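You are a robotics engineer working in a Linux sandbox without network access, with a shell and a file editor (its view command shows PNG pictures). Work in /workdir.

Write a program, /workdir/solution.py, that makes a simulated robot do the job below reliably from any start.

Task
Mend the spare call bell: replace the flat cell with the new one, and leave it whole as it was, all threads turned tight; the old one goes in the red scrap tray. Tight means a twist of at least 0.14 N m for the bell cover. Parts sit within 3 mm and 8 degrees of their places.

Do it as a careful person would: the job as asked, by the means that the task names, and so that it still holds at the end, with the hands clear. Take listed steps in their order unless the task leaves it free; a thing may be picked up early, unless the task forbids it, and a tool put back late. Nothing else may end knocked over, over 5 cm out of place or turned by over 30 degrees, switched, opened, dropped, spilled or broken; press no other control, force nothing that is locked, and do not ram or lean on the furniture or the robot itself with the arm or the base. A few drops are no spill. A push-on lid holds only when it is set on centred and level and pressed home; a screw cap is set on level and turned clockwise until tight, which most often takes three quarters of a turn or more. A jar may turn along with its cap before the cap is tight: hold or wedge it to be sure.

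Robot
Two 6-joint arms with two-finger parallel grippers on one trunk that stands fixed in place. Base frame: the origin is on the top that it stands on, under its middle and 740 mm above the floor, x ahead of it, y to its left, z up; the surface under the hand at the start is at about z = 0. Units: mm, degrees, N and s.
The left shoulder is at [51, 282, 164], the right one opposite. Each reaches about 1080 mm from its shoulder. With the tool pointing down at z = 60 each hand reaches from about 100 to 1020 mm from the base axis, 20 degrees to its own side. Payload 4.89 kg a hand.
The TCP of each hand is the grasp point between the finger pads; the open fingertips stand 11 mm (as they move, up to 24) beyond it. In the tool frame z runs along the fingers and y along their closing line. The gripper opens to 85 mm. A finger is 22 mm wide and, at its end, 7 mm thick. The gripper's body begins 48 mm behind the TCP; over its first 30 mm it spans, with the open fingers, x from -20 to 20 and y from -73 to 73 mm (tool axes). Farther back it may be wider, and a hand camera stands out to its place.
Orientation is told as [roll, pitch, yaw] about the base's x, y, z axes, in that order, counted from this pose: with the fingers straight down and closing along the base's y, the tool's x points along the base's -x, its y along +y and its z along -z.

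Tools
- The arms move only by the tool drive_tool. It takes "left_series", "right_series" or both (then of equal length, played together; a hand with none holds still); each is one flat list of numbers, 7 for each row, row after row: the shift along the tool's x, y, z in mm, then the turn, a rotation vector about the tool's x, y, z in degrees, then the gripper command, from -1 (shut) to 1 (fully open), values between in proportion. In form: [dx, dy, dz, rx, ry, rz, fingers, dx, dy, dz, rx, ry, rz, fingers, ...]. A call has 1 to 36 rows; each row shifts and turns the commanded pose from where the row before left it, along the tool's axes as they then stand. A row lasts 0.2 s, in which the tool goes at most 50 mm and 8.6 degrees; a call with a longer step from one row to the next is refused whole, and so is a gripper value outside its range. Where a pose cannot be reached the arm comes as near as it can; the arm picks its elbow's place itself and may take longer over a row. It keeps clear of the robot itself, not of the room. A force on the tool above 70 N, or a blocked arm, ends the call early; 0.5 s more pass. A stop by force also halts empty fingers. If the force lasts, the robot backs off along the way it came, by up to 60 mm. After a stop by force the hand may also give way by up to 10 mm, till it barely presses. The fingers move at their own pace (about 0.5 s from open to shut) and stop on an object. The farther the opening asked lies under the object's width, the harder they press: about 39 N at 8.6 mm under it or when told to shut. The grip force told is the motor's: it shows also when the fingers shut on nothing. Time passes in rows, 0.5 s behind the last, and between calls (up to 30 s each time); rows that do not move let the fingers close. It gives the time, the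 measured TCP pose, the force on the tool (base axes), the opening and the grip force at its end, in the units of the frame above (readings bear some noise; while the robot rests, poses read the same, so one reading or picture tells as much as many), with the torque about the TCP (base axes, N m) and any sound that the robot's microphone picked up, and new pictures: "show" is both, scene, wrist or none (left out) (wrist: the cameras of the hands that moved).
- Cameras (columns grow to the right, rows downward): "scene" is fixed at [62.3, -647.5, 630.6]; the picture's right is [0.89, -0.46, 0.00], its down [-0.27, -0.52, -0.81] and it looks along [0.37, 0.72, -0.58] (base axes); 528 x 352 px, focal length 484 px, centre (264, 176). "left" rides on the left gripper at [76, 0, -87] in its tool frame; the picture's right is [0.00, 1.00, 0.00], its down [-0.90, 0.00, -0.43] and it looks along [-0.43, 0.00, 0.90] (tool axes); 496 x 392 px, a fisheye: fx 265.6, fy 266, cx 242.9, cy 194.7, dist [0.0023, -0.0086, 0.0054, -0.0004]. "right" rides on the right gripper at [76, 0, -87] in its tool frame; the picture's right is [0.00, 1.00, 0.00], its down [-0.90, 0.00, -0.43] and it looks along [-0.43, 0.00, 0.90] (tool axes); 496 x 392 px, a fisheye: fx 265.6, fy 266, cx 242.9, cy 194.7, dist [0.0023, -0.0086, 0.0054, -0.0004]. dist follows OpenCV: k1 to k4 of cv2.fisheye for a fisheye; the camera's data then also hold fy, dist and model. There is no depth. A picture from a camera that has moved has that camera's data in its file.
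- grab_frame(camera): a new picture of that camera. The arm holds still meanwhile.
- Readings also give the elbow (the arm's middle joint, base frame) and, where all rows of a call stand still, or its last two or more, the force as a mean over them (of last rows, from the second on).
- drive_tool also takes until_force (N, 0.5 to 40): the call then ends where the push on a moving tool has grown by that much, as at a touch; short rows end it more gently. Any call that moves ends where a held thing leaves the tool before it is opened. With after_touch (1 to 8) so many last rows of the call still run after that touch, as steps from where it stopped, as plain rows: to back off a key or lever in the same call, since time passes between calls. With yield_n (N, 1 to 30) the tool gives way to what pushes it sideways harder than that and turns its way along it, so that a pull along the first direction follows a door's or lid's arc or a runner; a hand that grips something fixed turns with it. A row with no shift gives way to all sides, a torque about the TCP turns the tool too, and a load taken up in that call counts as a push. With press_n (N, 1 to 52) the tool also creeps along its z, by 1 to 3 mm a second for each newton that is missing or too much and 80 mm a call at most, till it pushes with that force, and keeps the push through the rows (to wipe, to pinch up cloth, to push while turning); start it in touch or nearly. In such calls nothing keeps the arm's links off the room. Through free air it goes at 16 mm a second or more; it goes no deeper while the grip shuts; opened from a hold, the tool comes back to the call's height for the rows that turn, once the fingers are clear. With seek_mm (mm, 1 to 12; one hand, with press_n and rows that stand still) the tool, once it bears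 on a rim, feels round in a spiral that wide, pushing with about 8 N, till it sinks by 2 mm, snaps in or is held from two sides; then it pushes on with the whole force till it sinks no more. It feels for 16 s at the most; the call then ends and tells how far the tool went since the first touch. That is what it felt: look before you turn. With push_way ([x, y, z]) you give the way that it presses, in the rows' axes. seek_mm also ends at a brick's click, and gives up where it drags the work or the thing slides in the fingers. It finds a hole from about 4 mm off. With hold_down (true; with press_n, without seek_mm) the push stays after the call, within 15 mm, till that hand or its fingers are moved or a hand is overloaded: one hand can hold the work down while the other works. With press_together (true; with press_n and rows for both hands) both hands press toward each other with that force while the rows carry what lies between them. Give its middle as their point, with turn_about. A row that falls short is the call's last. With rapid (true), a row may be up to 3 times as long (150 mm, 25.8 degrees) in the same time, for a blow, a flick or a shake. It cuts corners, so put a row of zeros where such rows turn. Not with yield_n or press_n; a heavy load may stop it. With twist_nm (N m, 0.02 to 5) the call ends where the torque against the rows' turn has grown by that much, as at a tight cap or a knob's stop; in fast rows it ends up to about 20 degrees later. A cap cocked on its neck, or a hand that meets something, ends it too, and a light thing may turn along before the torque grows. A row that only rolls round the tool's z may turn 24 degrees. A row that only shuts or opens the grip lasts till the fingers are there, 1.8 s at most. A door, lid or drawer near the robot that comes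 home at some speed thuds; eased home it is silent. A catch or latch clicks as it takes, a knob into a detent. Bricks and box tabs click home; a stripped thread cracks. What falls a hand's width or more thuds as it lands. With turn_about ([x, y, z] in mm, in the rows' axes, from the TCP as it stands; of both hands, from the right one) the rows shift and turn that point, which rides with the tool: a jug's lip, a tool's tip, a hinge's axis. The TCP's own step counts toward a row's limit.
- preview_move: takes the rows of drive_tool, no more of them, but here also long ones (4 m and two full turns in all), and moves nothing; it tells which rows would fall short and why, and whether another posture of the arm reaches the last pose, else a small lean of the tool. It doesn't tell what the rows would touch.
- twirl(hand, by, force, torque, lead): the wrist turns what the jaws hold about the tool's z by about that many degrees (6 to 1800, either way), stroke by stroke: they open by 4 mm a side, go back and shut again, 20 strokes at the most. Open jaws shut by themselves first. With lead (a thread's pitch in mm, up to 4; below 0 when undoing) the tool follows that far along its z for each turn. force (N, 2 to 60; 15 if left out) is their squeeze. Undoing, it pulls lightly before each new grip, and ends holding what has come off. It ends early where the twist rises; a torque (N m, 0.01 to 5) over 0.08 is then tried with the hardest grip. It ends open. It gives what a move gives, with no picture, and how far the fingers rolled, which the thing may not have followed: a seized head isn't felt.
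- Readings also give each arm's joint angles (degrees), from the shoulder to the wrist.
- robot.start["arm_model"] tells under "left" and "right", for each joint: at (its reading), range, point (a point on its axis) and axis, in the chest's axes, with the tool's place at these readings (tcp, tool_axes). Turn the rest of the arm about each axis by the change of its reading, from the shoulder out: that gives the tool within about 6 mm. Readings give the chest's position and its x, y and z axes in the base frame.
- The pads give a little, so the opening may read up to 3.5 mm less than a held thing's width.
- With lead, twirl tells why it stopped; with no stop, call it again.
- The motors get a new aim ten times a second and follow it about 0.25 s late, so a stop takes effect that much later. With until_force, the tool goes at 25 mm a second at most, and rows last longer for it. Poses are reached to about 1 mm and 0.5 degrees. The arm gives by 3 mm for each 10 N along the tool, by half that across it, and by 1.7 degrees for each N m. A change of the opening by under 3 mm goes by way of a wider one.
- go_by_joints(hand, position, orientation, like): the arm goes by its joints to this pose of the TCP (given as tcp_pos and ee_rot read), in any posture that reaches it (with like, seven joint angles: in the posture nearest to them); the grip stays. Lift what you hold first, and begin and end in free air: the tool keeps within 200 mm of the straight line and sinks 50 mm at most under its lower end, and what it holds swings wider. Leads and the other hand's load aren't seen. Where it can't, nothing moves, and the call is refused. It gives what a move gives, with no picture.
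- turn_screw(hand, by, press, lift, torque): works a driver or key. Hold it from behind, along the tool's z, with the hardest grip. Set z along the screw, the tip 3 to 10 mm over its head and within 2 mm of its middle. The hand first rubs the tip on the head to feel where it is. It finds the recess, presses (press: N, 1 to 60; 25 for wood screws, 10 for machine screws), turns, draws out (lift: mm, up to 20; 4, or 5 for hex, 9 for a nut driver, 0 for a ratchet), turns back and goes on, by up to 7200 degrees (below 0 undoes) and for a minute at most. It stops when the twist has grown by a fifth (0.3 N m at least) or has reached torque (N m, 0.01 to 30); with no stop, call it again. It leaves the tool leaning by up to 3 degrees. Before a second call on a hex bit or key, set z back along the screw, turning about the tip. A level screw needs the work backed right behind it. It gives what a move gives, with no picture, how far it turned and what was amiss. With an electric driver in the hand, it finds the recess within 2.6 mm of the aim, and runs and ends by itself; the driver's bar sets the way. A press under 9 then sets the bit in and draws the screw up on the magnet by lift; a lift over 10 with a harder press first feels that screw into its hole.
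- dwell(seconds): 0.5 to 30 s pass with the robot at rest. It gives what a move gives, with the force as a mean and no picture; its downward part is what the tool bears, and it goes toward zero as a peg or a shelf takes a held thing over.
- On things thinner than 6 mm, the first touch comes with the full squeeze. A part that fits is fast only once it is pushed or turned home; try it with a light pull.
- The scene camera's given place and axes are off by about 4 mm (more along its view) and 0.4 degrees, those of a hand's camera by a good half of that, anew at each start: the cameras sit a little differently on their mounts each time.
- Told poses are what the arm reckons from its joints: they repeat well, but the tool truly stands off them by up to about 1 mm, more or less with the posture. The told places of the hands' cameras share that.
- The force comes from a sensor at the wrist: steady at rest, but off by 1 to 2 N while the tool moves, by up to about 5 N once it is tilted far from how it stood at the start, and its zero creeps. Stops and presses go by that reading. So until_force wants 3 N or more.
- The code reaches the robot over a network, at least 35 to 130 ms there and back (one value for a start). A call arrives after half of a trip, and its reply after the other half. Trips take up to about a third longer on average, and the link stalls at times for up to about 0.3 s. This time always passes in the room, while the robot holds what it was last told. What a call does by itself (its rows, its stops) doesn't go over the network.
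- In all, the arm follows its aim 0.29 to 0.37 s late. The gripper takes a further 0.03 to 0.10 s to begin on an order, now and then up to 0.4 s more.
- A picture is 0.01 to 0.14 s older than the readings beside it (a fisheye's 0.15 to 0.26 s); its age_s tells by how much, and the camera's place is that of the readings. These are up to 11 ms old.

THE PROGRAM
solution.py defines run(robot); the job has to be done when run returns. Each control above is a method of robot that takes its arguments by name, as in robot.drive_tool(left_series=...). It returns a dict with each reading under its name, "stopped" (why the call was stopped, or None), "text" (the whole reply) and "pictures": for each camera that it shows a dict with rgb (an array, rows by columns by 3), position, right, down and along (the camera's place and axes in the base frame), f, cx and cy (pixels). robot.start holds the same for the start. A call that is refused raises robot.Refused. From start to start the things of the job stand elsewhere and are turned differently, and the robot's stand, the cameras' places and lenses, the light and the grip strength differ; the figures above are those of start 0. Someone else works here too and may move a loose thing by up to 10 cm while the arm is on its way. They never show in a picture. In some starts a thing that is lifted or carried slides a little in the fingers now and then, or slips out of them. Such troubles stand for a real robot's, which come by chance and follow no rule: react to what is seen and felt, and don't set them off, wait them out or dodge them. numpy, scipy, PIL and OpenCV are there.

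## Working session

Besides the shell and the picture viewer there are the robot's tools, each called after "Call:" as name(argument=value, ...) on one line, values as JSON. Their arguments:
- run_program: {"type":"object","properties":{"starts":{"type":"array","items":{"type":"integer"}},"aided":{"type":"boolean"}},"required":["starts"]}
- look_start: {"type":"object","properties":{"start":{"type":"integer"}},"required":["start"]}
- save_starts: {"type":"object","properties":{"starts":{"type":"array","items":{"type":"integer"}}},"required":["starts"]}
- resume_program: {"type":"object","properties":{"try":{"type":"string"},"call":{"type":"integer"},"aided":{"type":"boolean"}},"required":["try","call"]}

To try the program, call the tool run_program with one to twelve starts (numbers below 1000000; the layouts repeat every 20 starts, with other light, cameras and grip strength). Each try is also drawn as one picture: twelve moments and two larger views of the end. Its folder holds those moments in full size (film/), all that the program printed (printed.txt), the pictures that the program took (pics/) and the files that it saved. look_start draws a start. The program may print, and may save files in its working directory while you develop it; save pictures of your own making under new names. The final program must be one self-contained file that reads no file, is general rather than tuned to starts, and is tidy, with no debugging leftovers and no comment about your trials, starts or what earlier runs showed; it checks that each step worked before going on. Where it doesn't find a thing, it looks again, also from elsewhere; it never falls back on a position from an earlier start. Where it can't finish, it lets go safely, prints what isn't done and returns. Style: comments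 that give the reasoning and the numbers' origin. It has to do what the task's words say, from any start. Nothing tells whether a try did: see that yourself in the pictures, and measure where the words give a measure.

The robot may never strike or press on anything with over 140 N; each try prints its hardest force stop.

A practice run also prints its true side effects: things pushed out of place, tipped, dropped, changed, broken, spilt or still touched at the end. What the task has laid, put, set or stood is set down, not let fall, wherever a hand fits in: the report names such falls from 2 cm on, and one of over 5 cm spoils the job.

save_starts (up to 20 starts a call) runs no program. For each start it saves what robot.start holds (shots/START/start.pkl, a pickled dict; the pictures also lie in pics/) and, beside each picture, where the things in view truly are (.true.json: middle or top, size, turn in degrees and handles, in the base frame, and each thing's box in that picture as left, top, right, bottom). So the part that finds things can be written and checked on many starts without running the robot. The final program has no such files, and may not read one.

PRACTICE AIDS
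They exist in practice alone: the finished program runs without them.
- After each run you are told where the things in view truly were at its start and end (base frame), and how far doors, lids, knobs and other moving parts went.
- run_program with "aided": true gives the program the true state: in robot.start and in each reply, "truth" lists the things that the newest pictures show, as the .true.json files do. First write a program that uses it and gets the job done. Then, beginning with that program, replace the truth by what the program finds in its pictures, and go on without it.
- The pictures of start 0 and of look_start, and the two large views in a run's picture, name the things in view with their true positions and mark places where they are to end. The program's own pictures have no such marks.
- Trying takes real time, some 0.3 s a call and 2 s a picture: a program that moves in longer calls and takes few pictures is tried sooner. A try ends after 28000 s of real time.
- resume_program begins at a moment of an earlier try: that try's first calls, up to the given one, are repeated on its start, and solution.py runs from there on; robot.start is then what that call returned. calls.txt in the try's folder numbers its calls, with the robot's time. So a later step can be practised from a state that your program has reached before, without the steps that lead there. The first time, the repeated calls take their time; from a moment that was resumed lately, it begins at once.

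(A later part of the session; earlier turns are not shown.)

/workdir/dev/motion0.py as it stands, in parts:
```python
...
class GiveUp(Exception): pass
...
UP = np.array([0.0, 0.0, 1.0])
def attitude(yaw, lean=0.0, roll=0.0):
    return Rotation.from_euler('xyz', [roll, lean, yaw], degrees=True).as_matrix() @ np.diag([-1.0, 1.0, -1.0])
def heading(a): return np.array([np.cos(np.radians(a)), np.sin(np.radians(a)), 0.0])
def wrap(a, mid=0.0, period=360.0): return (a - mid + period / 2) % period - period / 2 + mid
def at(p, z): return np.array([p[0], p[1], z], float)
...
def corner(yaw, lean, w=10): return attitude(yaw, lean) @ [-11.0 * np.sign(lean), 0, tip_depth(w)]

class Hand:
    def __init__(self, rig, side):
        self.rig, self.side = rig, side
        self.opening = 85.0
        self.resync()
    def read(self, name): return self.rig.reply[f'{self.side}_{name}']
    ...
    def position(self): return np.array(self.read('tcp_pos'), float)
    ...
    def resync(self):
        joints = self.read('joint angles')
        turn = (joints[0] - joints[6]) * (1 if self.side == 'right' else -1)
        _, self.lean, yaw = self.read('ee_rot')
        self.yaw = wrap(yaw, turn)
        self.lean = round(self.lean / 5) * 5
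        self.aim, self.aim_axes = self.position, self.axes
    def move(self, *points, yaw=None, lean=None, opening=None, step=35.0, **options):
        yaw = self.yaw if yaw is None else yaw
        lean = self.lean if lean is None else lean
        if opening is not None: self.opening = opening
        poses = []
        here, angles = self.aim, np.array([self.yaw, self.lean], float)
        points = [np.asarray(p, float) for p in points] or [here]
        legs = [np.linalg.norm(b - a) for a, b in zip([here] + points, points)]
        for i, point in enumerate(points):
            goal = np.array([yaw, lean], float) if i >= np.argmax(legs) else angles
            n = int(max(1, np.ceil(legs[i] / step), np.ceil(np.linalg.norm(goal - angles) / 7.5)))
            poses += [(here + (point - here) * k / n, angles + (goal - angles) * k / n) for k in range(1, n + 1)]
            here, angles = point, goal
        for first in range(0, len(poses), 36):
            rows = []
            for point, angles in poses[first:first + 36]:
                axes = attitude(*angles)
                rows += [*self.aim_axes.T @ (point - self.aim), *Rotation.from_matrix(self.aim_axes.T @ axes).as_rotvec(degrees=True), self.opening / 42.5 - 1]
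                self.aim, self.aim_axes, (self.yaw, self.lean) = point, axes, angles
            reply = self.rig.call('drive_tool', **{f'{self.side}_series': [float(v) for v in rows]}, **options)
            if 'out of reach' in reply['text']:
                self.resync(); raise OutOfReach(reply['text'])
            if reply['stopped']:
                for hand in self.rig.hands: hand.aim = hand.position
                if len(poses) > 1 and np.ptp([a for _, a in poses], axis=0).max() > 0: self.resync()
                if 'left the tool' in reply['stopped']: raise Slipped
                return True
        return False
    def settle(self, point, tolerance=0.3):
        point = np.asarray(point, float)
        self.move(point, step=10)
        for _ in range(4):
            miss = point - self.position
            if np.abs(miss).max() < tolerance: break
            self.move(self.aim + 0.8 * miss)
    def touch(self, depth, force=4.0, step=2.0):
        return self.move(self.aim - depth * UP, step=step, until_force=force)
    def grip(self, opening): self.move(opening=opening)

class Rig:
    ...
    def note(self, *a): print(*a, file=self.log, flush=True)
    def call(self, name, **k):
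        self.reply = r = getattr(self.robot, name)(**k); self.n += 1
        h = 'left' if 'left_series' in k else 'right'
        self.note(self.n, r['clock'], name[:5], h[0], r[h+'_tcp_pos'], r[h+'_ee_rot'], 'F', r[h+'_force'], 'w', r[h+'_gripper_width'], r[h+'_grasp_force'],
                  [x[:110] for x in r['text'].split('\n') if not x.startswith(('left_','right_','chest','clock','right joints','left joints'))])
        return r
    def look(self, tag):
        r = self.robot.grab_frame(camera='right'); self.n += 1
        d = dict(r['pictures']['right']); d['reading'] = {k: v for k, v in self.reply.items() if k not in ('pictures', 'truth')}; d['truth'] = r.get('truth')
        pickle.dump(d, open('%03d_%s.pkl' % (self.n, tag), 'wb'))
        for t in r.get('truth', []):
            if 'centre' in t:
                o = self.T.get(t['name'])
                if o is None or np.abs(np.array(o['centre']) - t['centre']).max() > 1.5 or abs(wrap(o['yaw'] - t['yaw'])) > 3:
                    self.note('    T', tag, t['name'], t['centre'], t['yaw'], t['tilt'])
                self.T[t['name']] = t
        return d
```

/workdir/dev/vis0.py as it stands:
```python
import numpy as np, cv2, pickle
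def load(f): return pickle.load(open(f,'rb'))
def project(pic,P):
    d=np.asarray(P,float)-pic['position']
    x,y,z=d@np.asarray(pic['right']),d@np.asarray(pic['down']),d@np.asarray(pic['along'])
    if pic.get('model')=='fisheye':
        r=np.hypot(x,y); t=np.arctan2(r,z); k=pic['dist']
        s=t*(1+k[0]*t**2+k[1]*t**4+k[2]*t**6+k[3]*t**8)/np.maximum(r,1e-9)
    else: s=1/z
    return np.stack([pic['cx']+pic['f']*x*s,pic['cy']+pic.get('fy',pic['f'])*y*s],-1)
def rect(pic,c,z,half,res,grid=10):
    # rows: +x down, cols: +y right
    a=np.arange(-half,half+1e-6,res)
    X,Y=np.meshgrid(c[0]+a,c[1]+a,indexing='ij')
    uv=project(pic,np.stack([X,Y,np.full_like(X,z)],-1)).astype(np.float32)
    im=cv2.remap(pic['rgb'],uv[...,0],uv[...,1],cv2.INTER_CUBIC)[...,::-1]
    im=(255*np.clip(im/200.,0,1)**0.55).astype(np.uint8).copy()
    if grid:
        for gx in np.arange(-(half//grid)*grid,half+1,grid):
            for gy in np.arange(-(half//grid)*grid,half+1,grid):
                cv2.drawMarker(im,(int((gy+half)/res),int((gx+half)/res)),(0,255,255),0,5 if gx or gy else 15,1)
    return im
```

View /workdir/m1.png

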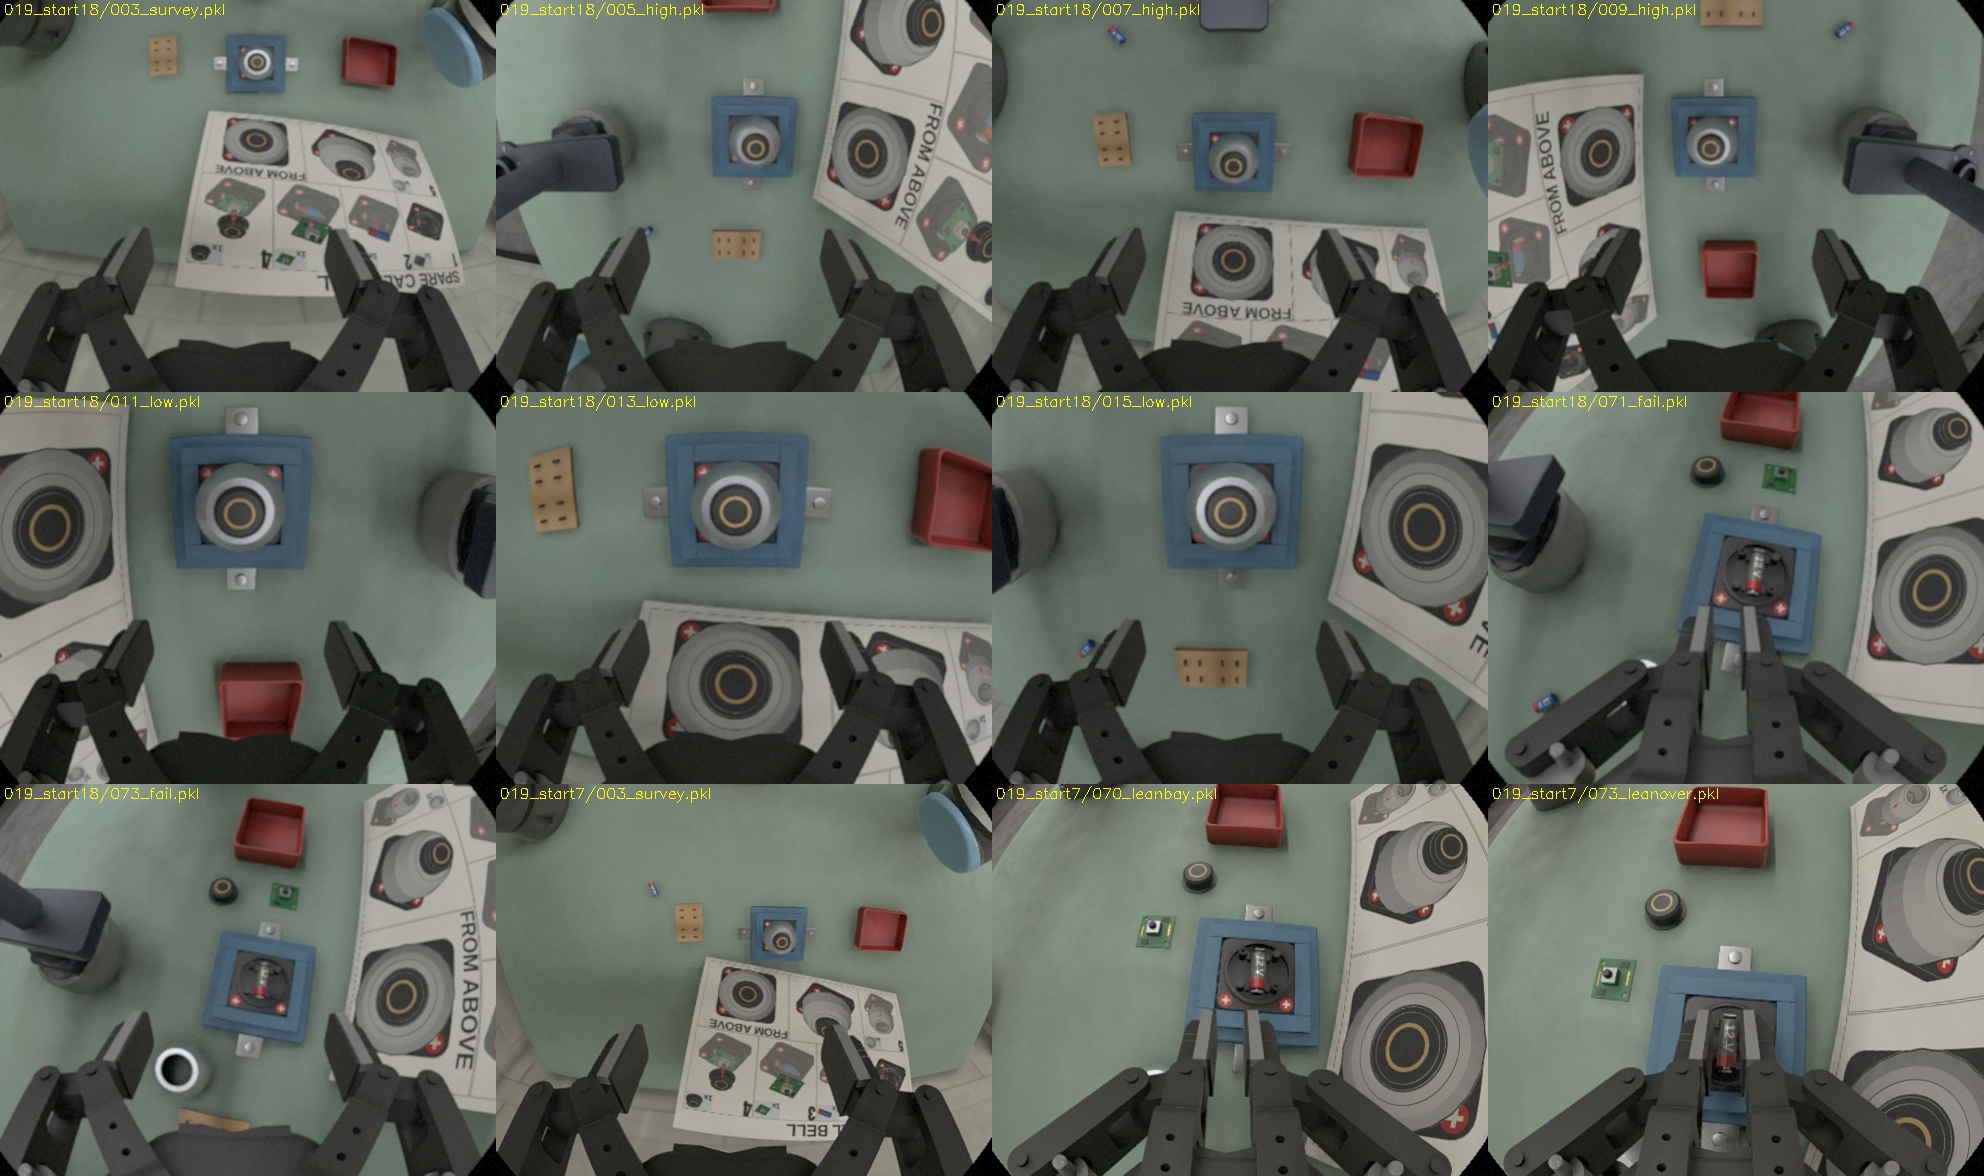

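```bash
cd /workdir; python3 - <<'E'
s=open('dev/motion0.py').read()
s=s.replace("""                if 'left the tool' in reply['stopped']: raise Slipped
""","""                if 'left the tool' in reply['stopped']:
                    if self.loaded: raise Slipped
                    return self.move(*points[-1:], yaw=yaw, lean=lean, step=step, **options)
""")
s=s.replace("self.opening = 85.0\n","self.opening = 85.0; self.loaded = True; self.sign = 1 if side == 'right' else -1\n")
s=s.replace("    def settle(","""    def reaches(self, *poses):
        rows, here, axes, angles = [], self.aim, self.aim_axes, np.array([self.yaw, self.lean], float)
        for point, yaw, lean in poses:
            n = int(max(1, np.ceil(np.abs([yaw, lean] - angles).max() / 60)))
            start, first = here, angles
            for k in range(1, n + 1):
                p = start + (point - start) * k / n; angles = first + ([yaw, lean] - first) * k / n; A = attitude(*angles)
                rows += [*axes.T @ (p - here), *Rotation.from_matrix(axes.T @ A).as_rotvec(degrees=True), self.opening / 42.5 - 1]
                here, axes = p, A
        t = self.rig.robot.preview_move(**{f'{self.side}_series': [float(v) for v in rows]})['text']; self.rig.n += 1
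        if 'every row' not in t: self.rig.note('    no', self.side, np.round(poses[-1][0]), poses[-1][1:], t[20:110])
        return 'every row' in t
    def settle(""")
s=s.replace("""    def look(self, tag):
        r = self.robot.grab_frame(camera='right'); self.n += 1
        d = dict(r['pictures']['right']);""","""    def look(self, tag, side=None):
        side = side or self.W.side
        r = self.robot.grab_frame(camera=side); self.n += 1
        d = dict(r['pictures'][side]); d['side'] = side;""")
s=s.replace("h = 'left' if 'left_series' in k else 'right'","h = 'left' if 'left_series' in k or k.get('hand') == 'left' else 'right'")
open('dev/motion0.py','w').write(s)
E
cat > dev/job0.py <<'E'
PARTS = {'cover': ('bell cover', 20, 23.0, 75, 51), 'key': ('bell key', 42, 28.7, 45, 23), 'board': ('switch board', 32, 28.5, 24, 6)}
HALF = {'cover': 14, 'key': 7, 'board': 7.4}
def run(robot):
    g = Rig(robot)
    try: job(g); print('done')
    except (Slipped, OutOfReach, GiveUp) as e:
        g.note('FAIL', repr(e)[:400]); print('FAIL', type(e).__name__, g.n)
        R = g.W; R.loaded = False; R.resync(); g.look('fail'); R.move(R.aim + 60 * UP); g.look('fail'); R.move(R.aim + 40 * UP, lean=0, opening=85); g.look('fail')
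def job(g):
    def pos(n): return np.array(g.T[n]['centre'], float)
    def look_at(p, yaw, tag, height=35):
        R.move(at(p, p[2] + height + 25) + 55 * heading(yaw), yaw=yaw, lean=0); return g.look(tag)
    def park(h): h.move(at(h.aim, 380), lean=0); h.move([380, -450 * h.sign, 380], yaw=0)
    park(g.left); g.W = g.right
    g.right.move(at(g.right.aim, 380), [300, -20, 380]); g.look('survey')
    B = at(pos('bell key'), 0)
    R, L = (g.right, g.left) if B[1] > -10 else (g.left, g.right); s = R.sign; g.W = R; L.loaded = False
    if s < 0: park(g.right); R.move([300, 20, 380]); g.look('survey')
    for yaw in (-90, 0, 90):
        R.move(B + [-20, 0, 230], yaw=yaw); g.look('high')
    for yaw in (90, 0, -90):
        R.move(at(B, 110) + 50 * heading(yaw), yaw=yaw); g.look('low')
    cell = pos('new cell')
    spots = [B + d for d in ([-60, -95 * s, 0], [-90, -25 * s, 0], [-90, 45 * s, 0], [-60, 100 * s, 0], [-120, 100 * s, 0], [10, 110, 0], [10, -103, 0], [-125, -100 * s, 0])]
    spots = [q for q in spots if np.linalg.norm((q - cell)[:2]) > 65 and q[0] > 135 and q[1] * s > -170][:3]
    spot = dict(zip(('cover', 'key', 'board'), spots)); g.note(spot)
    def pick(part, yaw=0):
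        name, seat, gz, wide, tight = PARTS[part]
        for _ in range(3):
            p = pos(name); R.grip(wide)
            R.move(at(R.aim, max(R.aim[2], 95)), at(p, 95) + 55 * heading(yaw), yaw=yaw, lean=0)
            look_at(p + HALF[part] * UP, yaw, part)
            if np.linalg.norm(pos(name) - p) < 5: break
        p = pos(name); z = p[2] - HALF[part] + gz
        R.move(at(p, R.aim[2]), at(p, z + 22)); g.look(part + '_over')
        R.settle(at(p, z)); R.grip(tight); g.look(part + '_grip')
    def put(part, p, z0, carry, yaw=None):
        name, seat, gz, wide, tight = PARTS[part]
        R.move(at(R.aim, carry + gz), at(p, carry + gz), yaw=yaw, step=20)
        if z0: R.settle(at(p, carry + gz))
        else: R.move(at(p, gz + 6), step=20)
        g.look(part + '_held')
        R.touch(R.aim[2] - z0 - gz + 5); g.note('  put', part, R.position[2] - gz)
    def leave(part):
        R.grip(PARTS[part][3]); R.move(R.aim + 30 * UP); g.look(part + '_left')
    R.move(at(B, 110), yaw=0, opening=75); R.settle(at(B, 43))
    r = g.call('twirl', hand=R.side, by=-1080, force=20, lead=-2); R.resync(); R.opening = 48
    if 'come off' not in r['text']: raise GiveUp('cover')
    put('cover', spot['cover'], 0, 61, yaw=0); leave('cover')
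    pick('key'); put('key', spot['key'], 0, 52); leave('key')
    pick('board'); put('board', spot['board'], 0, 41); leave('board')
    # old cell
    Y = -90 * s
    R.move(at(R.aim, 100), at(B, 100) - [10, 0, 0], yaw=0, opening=56); look_at(B + 25 * UP, 0, 'bay')
    c = corner(Y + 4.5, 45)
    R.move(B + [0, 0, 100], yaw=Y + 4.5); R.move(B + [0, 0, 52] - c, lean=45); g.look('leanbay')
    F = at(pos('bell foot'), 0)
    R.grip(13); R.settle(F + 38 * UP - c); g.look('leanover')
    L.move(F + [-10, 200 * s, 380], yaw=Y, opening=48)
    for lean, az in ((40, 0), (35, 0), (35, 10), (35, 20), (35, 30), (30, 30)):
        yl = Y - az * s; cl = corner(yl, -lean, 48); back = -attitude(yl, -lean)[:, 2]; way = [F + 30 * UP - cl + back * d for d in (150, 0)]
        if L.reaches((way[0], yl, -lean), (way[1], yl, -lean), (way[1] - 16 * UP, yl, -lean)): break
    else: raise GiveUp('no hold')
    g.note('  hold', lean, az)
    L.move(way[0], yaw=yl, lean=-lean); L.move(way[1])
    R.touch(20); g.note('  corner', R.position + c - F); L.touch(16); g.note('  left corner', L.position + cl - F)
    L.move(L.aim - 5 * UP); R.move(R.aim - 4.5 * UP); R.grip(0); g.note('  corner', R.position + c - F, R.read('force'))
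    R.move(R.aim + 22 * UP, step=5); g.look('pulled')
    L.move(way[1], way[0]); L.move(F + [-10, 200 * s, 380], yaw=Y, lean=0); park(L)
    R.move(R.aim + 8 * UP)
    for _ in range(2):
        t = pos('scrap tray')
        for lean in (45, 35, 25, 15):
            c = corner(Y, lean)
            if R.reaches((at(t, 55) - c, Y, lean), (at(t, 5) - c, Y, lean)): break
        g.note('  tray lean', lean)
        R.move(at(t, 55) - c, yaw=Y, lean=lean, step=20); g.look('tray')
        if np.linalg.norm(pos('scrap tray') - t) < 5: break
    t = pos('scrap tray'); R.move(at(t, 55) - c, at(t, 20) - c, step=20); g.look('intray'); R.touch(18); R.grip(14); R.move(R.aim + 50 * UP); g.look('trayed')
    # new cell
    c = corner(Y, 45)
    R.move(at(R.aim, 120), B + [-30, 0, 120], yaw=0, lean=0, opening=22)
    things = list(spot.values())
    stage = [q for q in (B + d for d in ([-90, 0, 0], [-90, 60 * s, 0], [-140, 50 * s, 0], [-140, 120 * s, 0], [-100, 140 * s, 0], [0, 112 * s, 0], [-100, 210 * s, 0], [-150, -20 * s, 0])) if q[0] > 130 and all(np.linalg.norm((q - o)[:2]) > 50 and np.linalg.norm((q + [0, -30 * s, 0] - o)[:2]) > 50 for o in things)]
    stage = next(q for q in stage if R.reaches((at(q, 50) - c, Y, 45), (at(q, 2) - c, Y, 45))); g.note('  stage', stage)
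    def plan(H):
        p = pos('new cell'); a = g.T['new cell']['yaw']
        for lean in (0, 20, -20, 35, -35):
            for yaw in sorted((wrap(a, 42 * H.sign), wrap(a + 180, 42 * H.sign)), key=lambda y: abs(y - (0 if p[0] > 150 else 150 * H.sign))):
                k = corner(yaw, lean); via = np.array([min(max(p[0], 200), B[0] - 40), p[1], 130])
                if abs(yaw - 42 * H.sign) < 145 and H.reaches((via, yaw, lean), (at(p, 60) - k, yaw, lean), (at(p, 2) - k, yaw, lean)): return yaw, lean, k, via
    H = R
    for _ in range(3):
        p = pos('new cell'); best = plan(H)
        if best is None and H is R: park(R); H = g.W = L; H.loaded = True; H.move([300, -100 * H.sign, 380], B + [-30, 0, 150], opening=22); best = plan(H)
        if best is None: raise GiveUp('no grip')
        yaw, lean, k, via = best; g.note('  cell grip', H.side, yaw, lean)
        H.move(via, yaw=yaw, lean=lean); H.move(at(p, 60) - k); g.look('cell')
        if np.linalg.norm(pos('new cell') - p) < 5: break
    p = pos('new cell'); turn = 180 if abs(wrap(g.T['new cell']['yaw'] - yaw)) > 90 else 0
    H.move(at(p, 30) - k); g.look('cell_over')
    if H.touch(30 - p[2] + 3, step=5): g.note('  cell blocked')
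    H.grip(4); H.move(H.aim + 40 * UP); g.look('cell_held')
    y2 = wrap(-90 + turn, 42 * H.sign); k2 = corner(y2, lean)
    H.move(at(via, H.aim[2])); H.move(at(stage, 45) - k2, yaw=y2, step=20); H.move(at(stage, 8) - k2); H.touch(12); H.grip(20); H.move(H.aim + 45 * UP)
    if H is not R: park(H); g.W = R; R.move([300, -100 * s, 380], B + [-30, 0, 150])
    R.move(at(stage, 110), yaw=Y, lean=0, opening=24)
    for _ in range(3):
        p = pos('new cell') if _ else stage
        R.move(at(p, 30) - c, yaw=Y, lean=45); g.look('leancell')
        if np.linalg.norm((pos('new cell') - p)[:2]) < 5: break
    p = pos('new cell'); R.settle(at(p, 3) - c); R.grip(0); g.look('leancell_grip'); R.move(R.aim + 45 * UP); g.look('leancell_held')
    F = at(pos('bell foot'), 0) + [0, -0.7, 0]
    R.move(F + 48 * UP - c, step=20); R.settle(F + 37 * UP - c); g.look('leancell_bay')
    R.move(F + 19.5 * UP - c, step=2); g.note('  in', R.position + c - F)
    R.move(R.position); R.grip(13); R.move(R.aim + 28 * UP); R.grip(56); g.look('inserted')
    R.move(B + [0, 0, 100], lean=0); look_at(B + 25 * UP, 0, 'bay2')
    for part, carry in (('board', 41), ('key', 52), ('cover', 61)):
        pick(part); put(part, at(pos('bell foot'), 0), PARTS[part][1], carry)
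        if part != 'cover': leave(part); look_at(B + 45 * UP, 0, part + '_on')
    r = g.call('twirl', hand=R.side, by=1080, force=20, lead=2, torque=0.24); R.resync(); R.opening = 70
    R.move(R.aim + 60 * UP, opening=75); look_at(B + 50 * UP, 0, 'end')
E
cat dev/motion0.py dev/job0.py > solution.py
cat > dev/brief.sh <<'E'
# brief.sh N : the notable lines of the last N runs
for d in $(ls -dtr /workdir/runs/* | tail -$1); do echo == $(basename $d); grep -E "^  |FAIL|'[a-z]" $d/log.txt | grep -vE 'changed by as much|T survey|^\{' | sed -E 's/^[0-9]+ [0-9.]+ (drive|twirl) (.) \[[^]]*\] \[[^]]*\] /\2 /' | grep -vE "${2:-zzzz}" | cut -c1-190; done
E
```

```text
(no output)
```

Call:
run_program(starts=[14,18,11,12], aided=true)

```text
start 14: the program crashed; ended at 88 s after 51 calls; force stops 1, the hardest at 70 N; side effects: bell foot was pushed out of place; picture: runs/021_start14/film.png
truly, at the start (base frame, mm): bell key middle [255.0, -100.0, 49.0], turned -90.0 degrees; new cell middle [113.0, -248.0, 5.0], turned -121.0 degrees; bell cover middle [255.0, -100.0, 34.0], turned -90.0 degrees; red scrap tray top [235.0, 100.0, 4.0], turned -90.0 degrees; bell leaflet middle [460.0, -40.0, 133.0], turned -86.0 degrees; cell rest middle [235.0, -260.0, 5.0], turned -90.0 degrees
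truly, at the end (base frame, mm): bell key middle [166.0, -76.0, 37.0], turned 172.0 degrees; new cell middle [113.0, -248.0, 5.0], turned -121.0 degrees; bell cover middle [166.0, -76.0, 24.0], turned 91.0 degrees; red scrap tray top [235.0, 100.0, 4.0], turned -90.0 degrees; bell foot middle [166.0, -76.0, 12.0], turned 172.0 degrees; scrap tray middle [235.0, 100.0, 15.0], turned -90.0 degrees; cell rest middle [235.0, -260.0, 5.0], turned -90.0 degrees; bell leaflet middle [460.0, -40.0, 133.0], turned -86.0 degrees
Traceback (most recent call last):
  File "solution.py", line 120, in run
    try: job(g); print('done')
         ~~~^^^
  File "solution.py", line 166, in job
    pick('board'); put('board', spot['board'], 0, 41); leave('board')
    ~~~~^^^^^^^^^
  File "solution.py", line 145, in pick
    p = pos(name); R.grip(wide)
  File "solution.py", line 125, in pos
    def pos(n): return np.array(g.T[n]['centre'], float)
                                ~~~^^^
KeyError: 'switch board'

start 18: the program crashed; ended at 183 s after 110 calls; force stops 0; side effects: none; picture: runs/021_start18/film.png
truly, at the start (base frame, mm): bell key middle [205.0, 0.0, 49.0], turned -90.0 degrees; new cell middle [49.0, -142.0, 5.0], turned -138.0 degrees; bell cover middle [205.0, 0.0, 34.0], turned -90.0 degrees; red scrap tray top [185.0, 200.0, 4.0], turned -90.0 degrees; bell leaflet middle [403.0, 120.0, 133.0], turned -95.0 degrees; cell rest middle [185.0, -160.0, 5.0], turned -90.0 degrees; bell foot middle [205.0, 0.0, 24.0], turned -90.0 degrees
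truly, at the end (base frame, mm): switch board middle [215.0, 110.0, 7.0], turned -90.0 degrees; bell key middle [145.0, 101.0, 7.0], turned -87.0 degrees; new cell middle [49.0, -142.0, 5.0], turned -138.0 degrees; bell cover middle [145.0, -95.0, 14.0], turned 90.0 degrees; flat cell middle [186.0, 199.0, 9.0], turned -93.0 degrees; red scrap tray top [185.0, 200.0, 4.0], turned -90.0 degrees; bell foot middle [205.0, 2.0, 27.0], turned -89.0 degrees; cell rest middle [185.0, -160.0, 5.0], turned -90.0 degrees; scrap tray middle [185.0, 200.0, 15.0], turned -90.0 degrees; bell leaflet middle [403.0, 120.0, 133.0], turned -95.0 degrees
Traceback (most recent call last):
  File "solution.py", line 120, in run
    try: job(g); print('done')
         ~~~^^^
  File "solution.py", line 200, in job
    stage = next(q for q in stage if R.reaches((at(q, 50) - c, Y, 45), (at(q, 2) - c, Y, 45))); g.note('  stage', stage)
StopIteration

start 11: the program ran to its end; ended at 388 s after 224 calls; force stops 0; side effects: none; picture: runs/021_start11/film.png
truly, at the start (base frame, mm): bell key middle [355.0, 50.0, 49.0], turned -90.0 degrees; new cell middle [444.0, -174.0, 5.0], turned -100.0 degrees; bell cover middle [355.0, 50.0, 34.0], turned -90.0 degrees; red scrap tray top [335.0, 250.0, 4.0], turned -90.0 degrees; bell leaflet middle [552.0, 174.0, 133.0], turned -102.0 degrees; scrap tray middle [335.0, 250.0, 15.0], turned -90.0 degrees; bell foot middle [355.0, 50.0, 24.0], turned -90.0 degrees; cell rest middle [335.0, -110.0, 5.0], turned -90.0 degrees
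truly, at the end (base frame, mm): bell key middle [355.0, 50.0, 49.0], turned -86.0 degrees; new cell middle [355.0, 49.0, 27.0], turned -88.0 degrees; bell cover middle [355.0, 50.0, 34.0], turned 91.0 degrees; flat cell middle [336.0, 249.0, 9.0], turned -92.0 degrees; red scrap tray top [335.0, 250.0, 4.0], turned -90.0 degrees; bell foot middle [355.0, 50.0, 24.0], turned -88.0 degrees; bell leaflet middle [552.0, 174.0, 133.0], turned -102.0 degrees; cell rest middle [335.0, -110.0, 5.0], turned -90.0 degrees; scrap tray middle [335.0, 250.0, 15.0], turned -90.0 degrees
done

start 12: the program crashed; ended at 101 s after 54 calls; force stops 1, the hardest at 70 N; side effects: bell foot was pushed out of place; picture: runs/021_start12/film.png
truly, at the start (base frame, mm): bell key middle [305.0, -50.0, 49.0], turned -90.0 degrees; new cell middle [316.0, -109.0, 9.0], turned -172.0 degrees; bell cover middle [305.0, -50.0, 34.0], turned -90.0 degrees; red scrap tray top [285.0, 150.0, 4.0], turned -90.0 degrees; bell leaflet middle [551.0, -88.0, 133.0], turned -83.0 degrees; scrap tray middle [285.0, 150.0, 15.0], turned -90.0 degrees; cell rest middle [285.0, -210.0, 5.0], turned -90.0 degrees; bell foot middle [305.0, -50.0, 24.0], turned -90.0 degrees
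truly, at the end (base frame, mm): bell key middle [215.0, -27.0, 37.0], turned 173.0 degrees; new cell middle [316.0, -109.0, 9.0], turned -172.0 degrees; bell cover middle [215.0, -27.0, 25.0], turned -92.0 degrees; red scrap tray top [285.0, 150.0, 4.0], turned -90.0 degrees; bell foot middle [215.0, -27.0, 12.0], turned 170.0 degrees; scrap tray middle [285.0, 150.0, 15.0], turned -90.0 degrees; cell rest middle [285.0, -210.0, 5.0], turned -90.0 degrees; bell leaflet middle [551.0, -88.0, 133.0], turned -83.0 degrees
Traceback (most recent call last):
  File "solution.py", line 120, in run
    try: job(g); print('done')
         ~~~^^^
  File "solution.py", line 166, in job
    pick('board'); put('board', spot['board'], 0, 41); leave('board')
    ~~~~^^^^^^^^^
  File "solution.py", line 145, in pick
    p = pos(name); R.grip(wide)
  File "solution.py", line 125, in pos
    def pos(n): return np.array(g.T[n]['centre'], float)
                                ~~~^^^
KeyError: 'switch board'
```

```bash
cd /workdir; sh dev/brief.sh 4 '_held|_left'
```

```text
== 021_start14
l F [-1.1, -0.8, -0.9] w 85.0 0.0 ['head pan, tilt: [-32.9, 68.8]']
l F [-0.3, -0.8, -0.2] w 85.0 0.1 ['head pan, tilt: [-32.9, 68.8]']
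r F [-0.2, -0.3, 0.0] w 85.0 0.0 ['head pan, tilt: [-32.9, 68.8]']
r F [-0.3, -0.5, -0.1] w 85.0 0.1 ['head pan, tilt: [-32.9, 68.8]']
r F [-0.6, 0.2, 0.2] w 85.0 0.0 ['head pan, tilt: [-32.9, 68.8]']
l F [-0.2, -0.3, 0.2] w 85.0 0.1 ['head pan, tilt: [-32.9, 68.8]']
l F [0.2, -0.6, -0.3] w 85.0 0.0 ['head pan, tilt: [-32.9, 68.8]']
l F [-0.6, -0.4, -0.1] w 85.0 0.1 ['head pan, tilt: [-32.9, 68.8]']
l F [-0.6, -1.4, -0.2] w 85.0 0.1 ['head pan, tilt: [-32.9, 68.8]']
l F [-0.2, -0.5, 0.5] w 85.0 0.1 ['head pan, tilt: [-32.9, 68.8]']
l F [-0.2, -0.4, 0.1] w 85.0 0.0 ['head pan, tilt: [-32.9, 68.8]']
l F [0.0, -0.1, 0.2] w 85.0 0.0 ['head pan, tilt: [-32.9, 68.8]']
l F [-0.3, -0.9, -0.1] w 75.2 0.0 ['head pan, tilt: [-32.9, 68.8]']
l F [0.0, -0.9, 0.5] w 75.2 0.2 ['head pan, tilt: [-32.9, 68.8]']
l F [0.1, -0.4, 0.3] w 75.2 0.1 ['head pan, tilt: [-32.9, 68.8]']
l F [0.1, -0.9, -0.1] w 75.2 0.1 ['head pan, tilt: [-32.9, 68.8]']
l F [0.1, -1.3, -0.3] w 75.2 0.0 ['head pan, tilt: [-32.9, 68.8]']
l F [-0.2, -0.1, 0.0] w 75.2 0.0 ['head pan, tilt: [-32.9, 68.8]']
l F [-0.3, -0.7, -1.2] w 56.7 33.3 ['head pan, tilt: [-32.9, 68.8]', 'fingers rolled: -280.0', 'strokes: 3', 'stopped: it has come off its thread and is still held']
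l F [0.2, -0.9, -0.3] w 56.7 33.4 ['head pan, tilt: [-32.9, 68.8]']
l F [-1.3, 0.4, 8.8] w 56.7 34.1 ['head pan, tilt: [-32.9, 68.8]']
  put cover 9.299999999999997
l F [-0.7, -0.6, -0.2] w 75.6 0.1 ['head pan, tilt: [-32.9, 68.8]']
l F [-0.6, -0.4, -1.2] w 75.6 0.0 ['head pan, tilt: [-32.9, 68.8]']
l F [-0.4, -0.6, -0.6] w 44.8 0.1 ['head pan, tilt: [-32.9, 68.8]']
l F [-0.7, -0.7, -0.5] w 44.8 0.1 ['head pan, tilt: [-32.9, 68.8]']
l F [0.0, -0.6, -0.4] w 44.8 0.1 ['head pan, tilt: [-32.9, 68.8]']
l F [-0.6, -0.3, 0.3] w 44.8 0.0 ['head pan, tilt: [-32.9, 68.8]']
l F [-0.4, -0.8, 0.9] w 44.8 0.0 ['head pan, tilt: [-32.9, 68.8]']
l F [-0.4, -0.6, -0.6] w 44.8 0.0 ['head pan, tilt: [-32.9, 68.8]']
l F [-1.1, 0.1, 6.6] w 28.7 17.3 ['head pan, tilt: [-32.9, 68.8]']
l F [-0.1, -1.1, -0.6] w 28.7 17.4 ['head pan, tilt: [-32.9, 68.8]']
l F [-0.2, -0.6, 6.2] w 28.7 17.8 ['head pan, tilt: [-32.9, 68.8]', 'stops so far: 1, the hardest at 70 N', 'stopped in row 3 (left hand): the force on the tool passed its limit at 70 N (the
  put key 32.599999999999994
l F [-0.2, -1.0, 0.5] w 44.8 0.1 ['head pan, tilt: [-32.9, 68.8]', 'stops so far: 1, the hardest at 70 N']
l F [-0.4, -0.7, -0.9] w 44.8 0.0 ['head pan, tilt: [-32.9, 68.8]', 'stops so far: 1, the hardest at 70 N']
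== 021_start12
l F [0.3, 0.1, -1.2] w 56.8 44.1 ['fingers rolled: -460.0', 'strokes: 4', 'stopped: it has come off its thread and is still held']
  put cover 10.5
l F [0.1, 1.2, 3.1] w 28.7 25.9 ['stops so far: 1, the hardest at 70 N', 'stopped in row 3 (left hand): the force on the tool passed its limit at 70 N (the readings are from after the ']
  put key 33.0
l F [0.8, 0.2, 0.0] w 44.9 0.0 ['stops so far: 1, the hardest at 70 N']
l F [0.1, 0.2, -0.1] w 44.9 0.0 ['stops so far: 1, the hardest at 70 N']
== 021_start18
r F [0.3, -0.3, 0.4] w 56.9 28.3 ['fingers rolled: -740.0', 'strokes: 5', 'stopped: it has come off its thread and is still held']
  put cover -0.6999999999999993
  put key 1.0
  put board 0.3000000000000007
  hold 40 0
  corner [ 0.14826011  0.25176094 23.86235393]
  left corner [-0.2         1.29048558 20.34022966]
  corner [ 0.24826011  0.05176094 22.76235393] [-0.2, 1.3, 8.8]
r F [1.4, -1.2, 1.5] w 10.1 28.9 ['heard: pop']
    T pulled flat cell [205.0, -1.0, 43.0] -89.0 0
l F [-1.4, 1.8, -0.7] w 48.4 0.2 ['stopped in row 4 (left hand): the held thing left the tool; the commanded pose is now the measured one']
  tray lean 45
    T tray flat cell [185.0, 199.0, 56.0] -93.0 0
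    T tray bell foot [205.0, 2.0, 27.0] -89.0 6
    T intray flat cell [185.0, 199.0, 20.0] -93.0 0
    T trayed flat cell [186.0, 199.0, 9.0] -93.0 11
== 021_start11
r F [-0.4, -0.5, -0.1] w 56.9 37.4 ['fingers rolled: -740.0', 'strokes: 5', 'stopped: it has come off its thread and is still held']
  put cover 0.6000000000000014
  put key 0.40000000000000213
  put board -0.6000000000000014
  hold 40 0
  corner [-0.55173989  0.75176094 23.66235393]
  left corner [ 0.2        -0.70951442 19.44022966]
  corner [-0.25173989  0.95176094 23.36235393] [-0.5, 2.6, 7.0]
r F [0.2, 1.5, -4.9] w 10.1 38.1 ['heard: pop']
    T pulled flat cell [355.0, 49.0, 43.0] -89.0 1
  tray lean 45
    T tray flat cell [334.0, 249.0, 56.0] -94.0 1
    T tray bell foot [355.0, 51.0, 24.0] -90.0 0
    T intray flat cell [335.0, 249.0, 21.0] -94.0 1
    T trayed flat cell [336.0, 249.0, 9.0] -92.0 3
  stage [215. 100.   0.]
  cell grip right 80.0 0
    T leancell new cell [216.0, 99.0, 5.0] -90.0 11
    T leancell_bay new cell [355.0, 51.0, 39.0] -90.0 9
  in [-0.4        -0.31870311 24.36235393]
    T inserted new cell [354.0, 49.0, 27.0] -90.0 10
    T inserted bell foot [354.0, 49.0, 24.0] -90.0 0
  put board 31.4
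  put key 41.8
  put cover 24.1
r F [0.4, -0.5, 0.0] w 70.6 0.1 ['fingers rolled: 727.0', 'strokes: 7', 'stopped: the twist at the wrist rose to the torque asked for']
    T end bell cover [355.0, 50.0, 34.0] 91.0 0
```

```bash
cd /workdir; ls runs/021_start11/*.pkl | xargs -n1 basename | tr '\n' ' '; python3 - <<'E'
import sys,glob; sys.path.insert(0,'dev')
from vis0 import *
p=load(glob.glob('runs/021_start11/*_bay.pkl')[0]); print({k:(v if k not in('rgb','reading','truth') else '') for k,v in p.items()})
def R(f,c,z,half):
    p=load(glob.glob(f)[0]); im=rect(p,c,z,half,half/240,grid=10); return im
d='runs/021_start11/'
T=lambda f,n:[t for t in load(glob.glob(f)[0])['truth'] if t['name']==n][0]['centre']
ims=[R(d+'*_bay.pkl',(355,50),20,40),R(d+'*_bay.pkl',(355,50),12,80),R(d+'*_board_on.pkl',(355,50),33.6,30),R(d+'*_key_on.pkl',(355,50),56,30)]
f=sorted(glob.glob(d+'*_cover.pkl'))[0]; ims.append(R(f,T(f,'bell cover'),28,40))
f=sorted(glob.glob(d+'*_board.pkl'))[1]; ims.append(R(f,T(f,'switch board'),1.6,30))
f=sorted(glob.glob(d+'*_cell.pkl'))[0]; ims.append(R(f,T(f,'new cell'),5,30))
f=sorted(glob.glob('runs/021_start12/*_low.pkl'))[0]; ims.append(R(f,(316,-109),9,40))
cv2.imwrite('m1.png',np.vstack([np.hstack(ims[:4]),np.hstack(ims[4:])]))
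E
```

```text
004_survey.pkl 006_high.pkl 008_high.pkl 010_high.pkl 012_low.pkl 014_low.pkl 016_low.pkl 026_cover_held.pkl 030_cover_left.pkl 034_key.pkl 036_key_over.pkl 043_key_grip.pkl 046_key_held.pkl 050_key_left.pkl 054_board.pkl 056_board_over.pkl 063_board_grip.pkl 066_board_held.pkl 070_board_left.pkl 073_bay.pkl 076_leanbay.pkl 083_leanover.pkl 094_pulled.pkl 102_tray.pkl 104_intray.pkl 108_trayed.pkl 114_cell.pkl 116_cell_over.pkl 120_cell_held.pkl 129_leancell.pkl 136_leancell_grip.pkl 138_leancell_held.pkl 145_leancell_bay.pkl 151_inserted.pkl 154_bay2.pkl 158_board.pkl 160_board_over.pkl 167_board_grip.pkl 174_board_held.pkl 178_board_left.pkl 180_board_on.pkl 184_key.pkl 186_key_over.pkl 192_key_grip.pkl 199_key_held.pkl 203_key_left.pkl 205_key_on.pkl 209_cover.pkl 211_cover_over.pkl 215_cover_grip.pkl 219_cover_held.pkl 224_end.pkl {'position': array([334.8,  51.3, 172.7]), 'right': array([5.e-04, 1.e+00, 8.e-04]), 'down': array([ 9.032e-01, -8.000e-04,  4.292e-01]), 'along': array([ 4.292e-01,  6.000e-04, -9.032e-01]), 'f': 265.6, 'cx': 242.9, 'cy': 194.7, 'fy': 266.0, 'dist': array([ 0.0023, -0.0086,  0.0054, -0.0004]), 'model': 'fisheye', 'age_s': 0.202, 'rgb': '', 'side': 'right', 'reading': '', 'truth': ''}
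```

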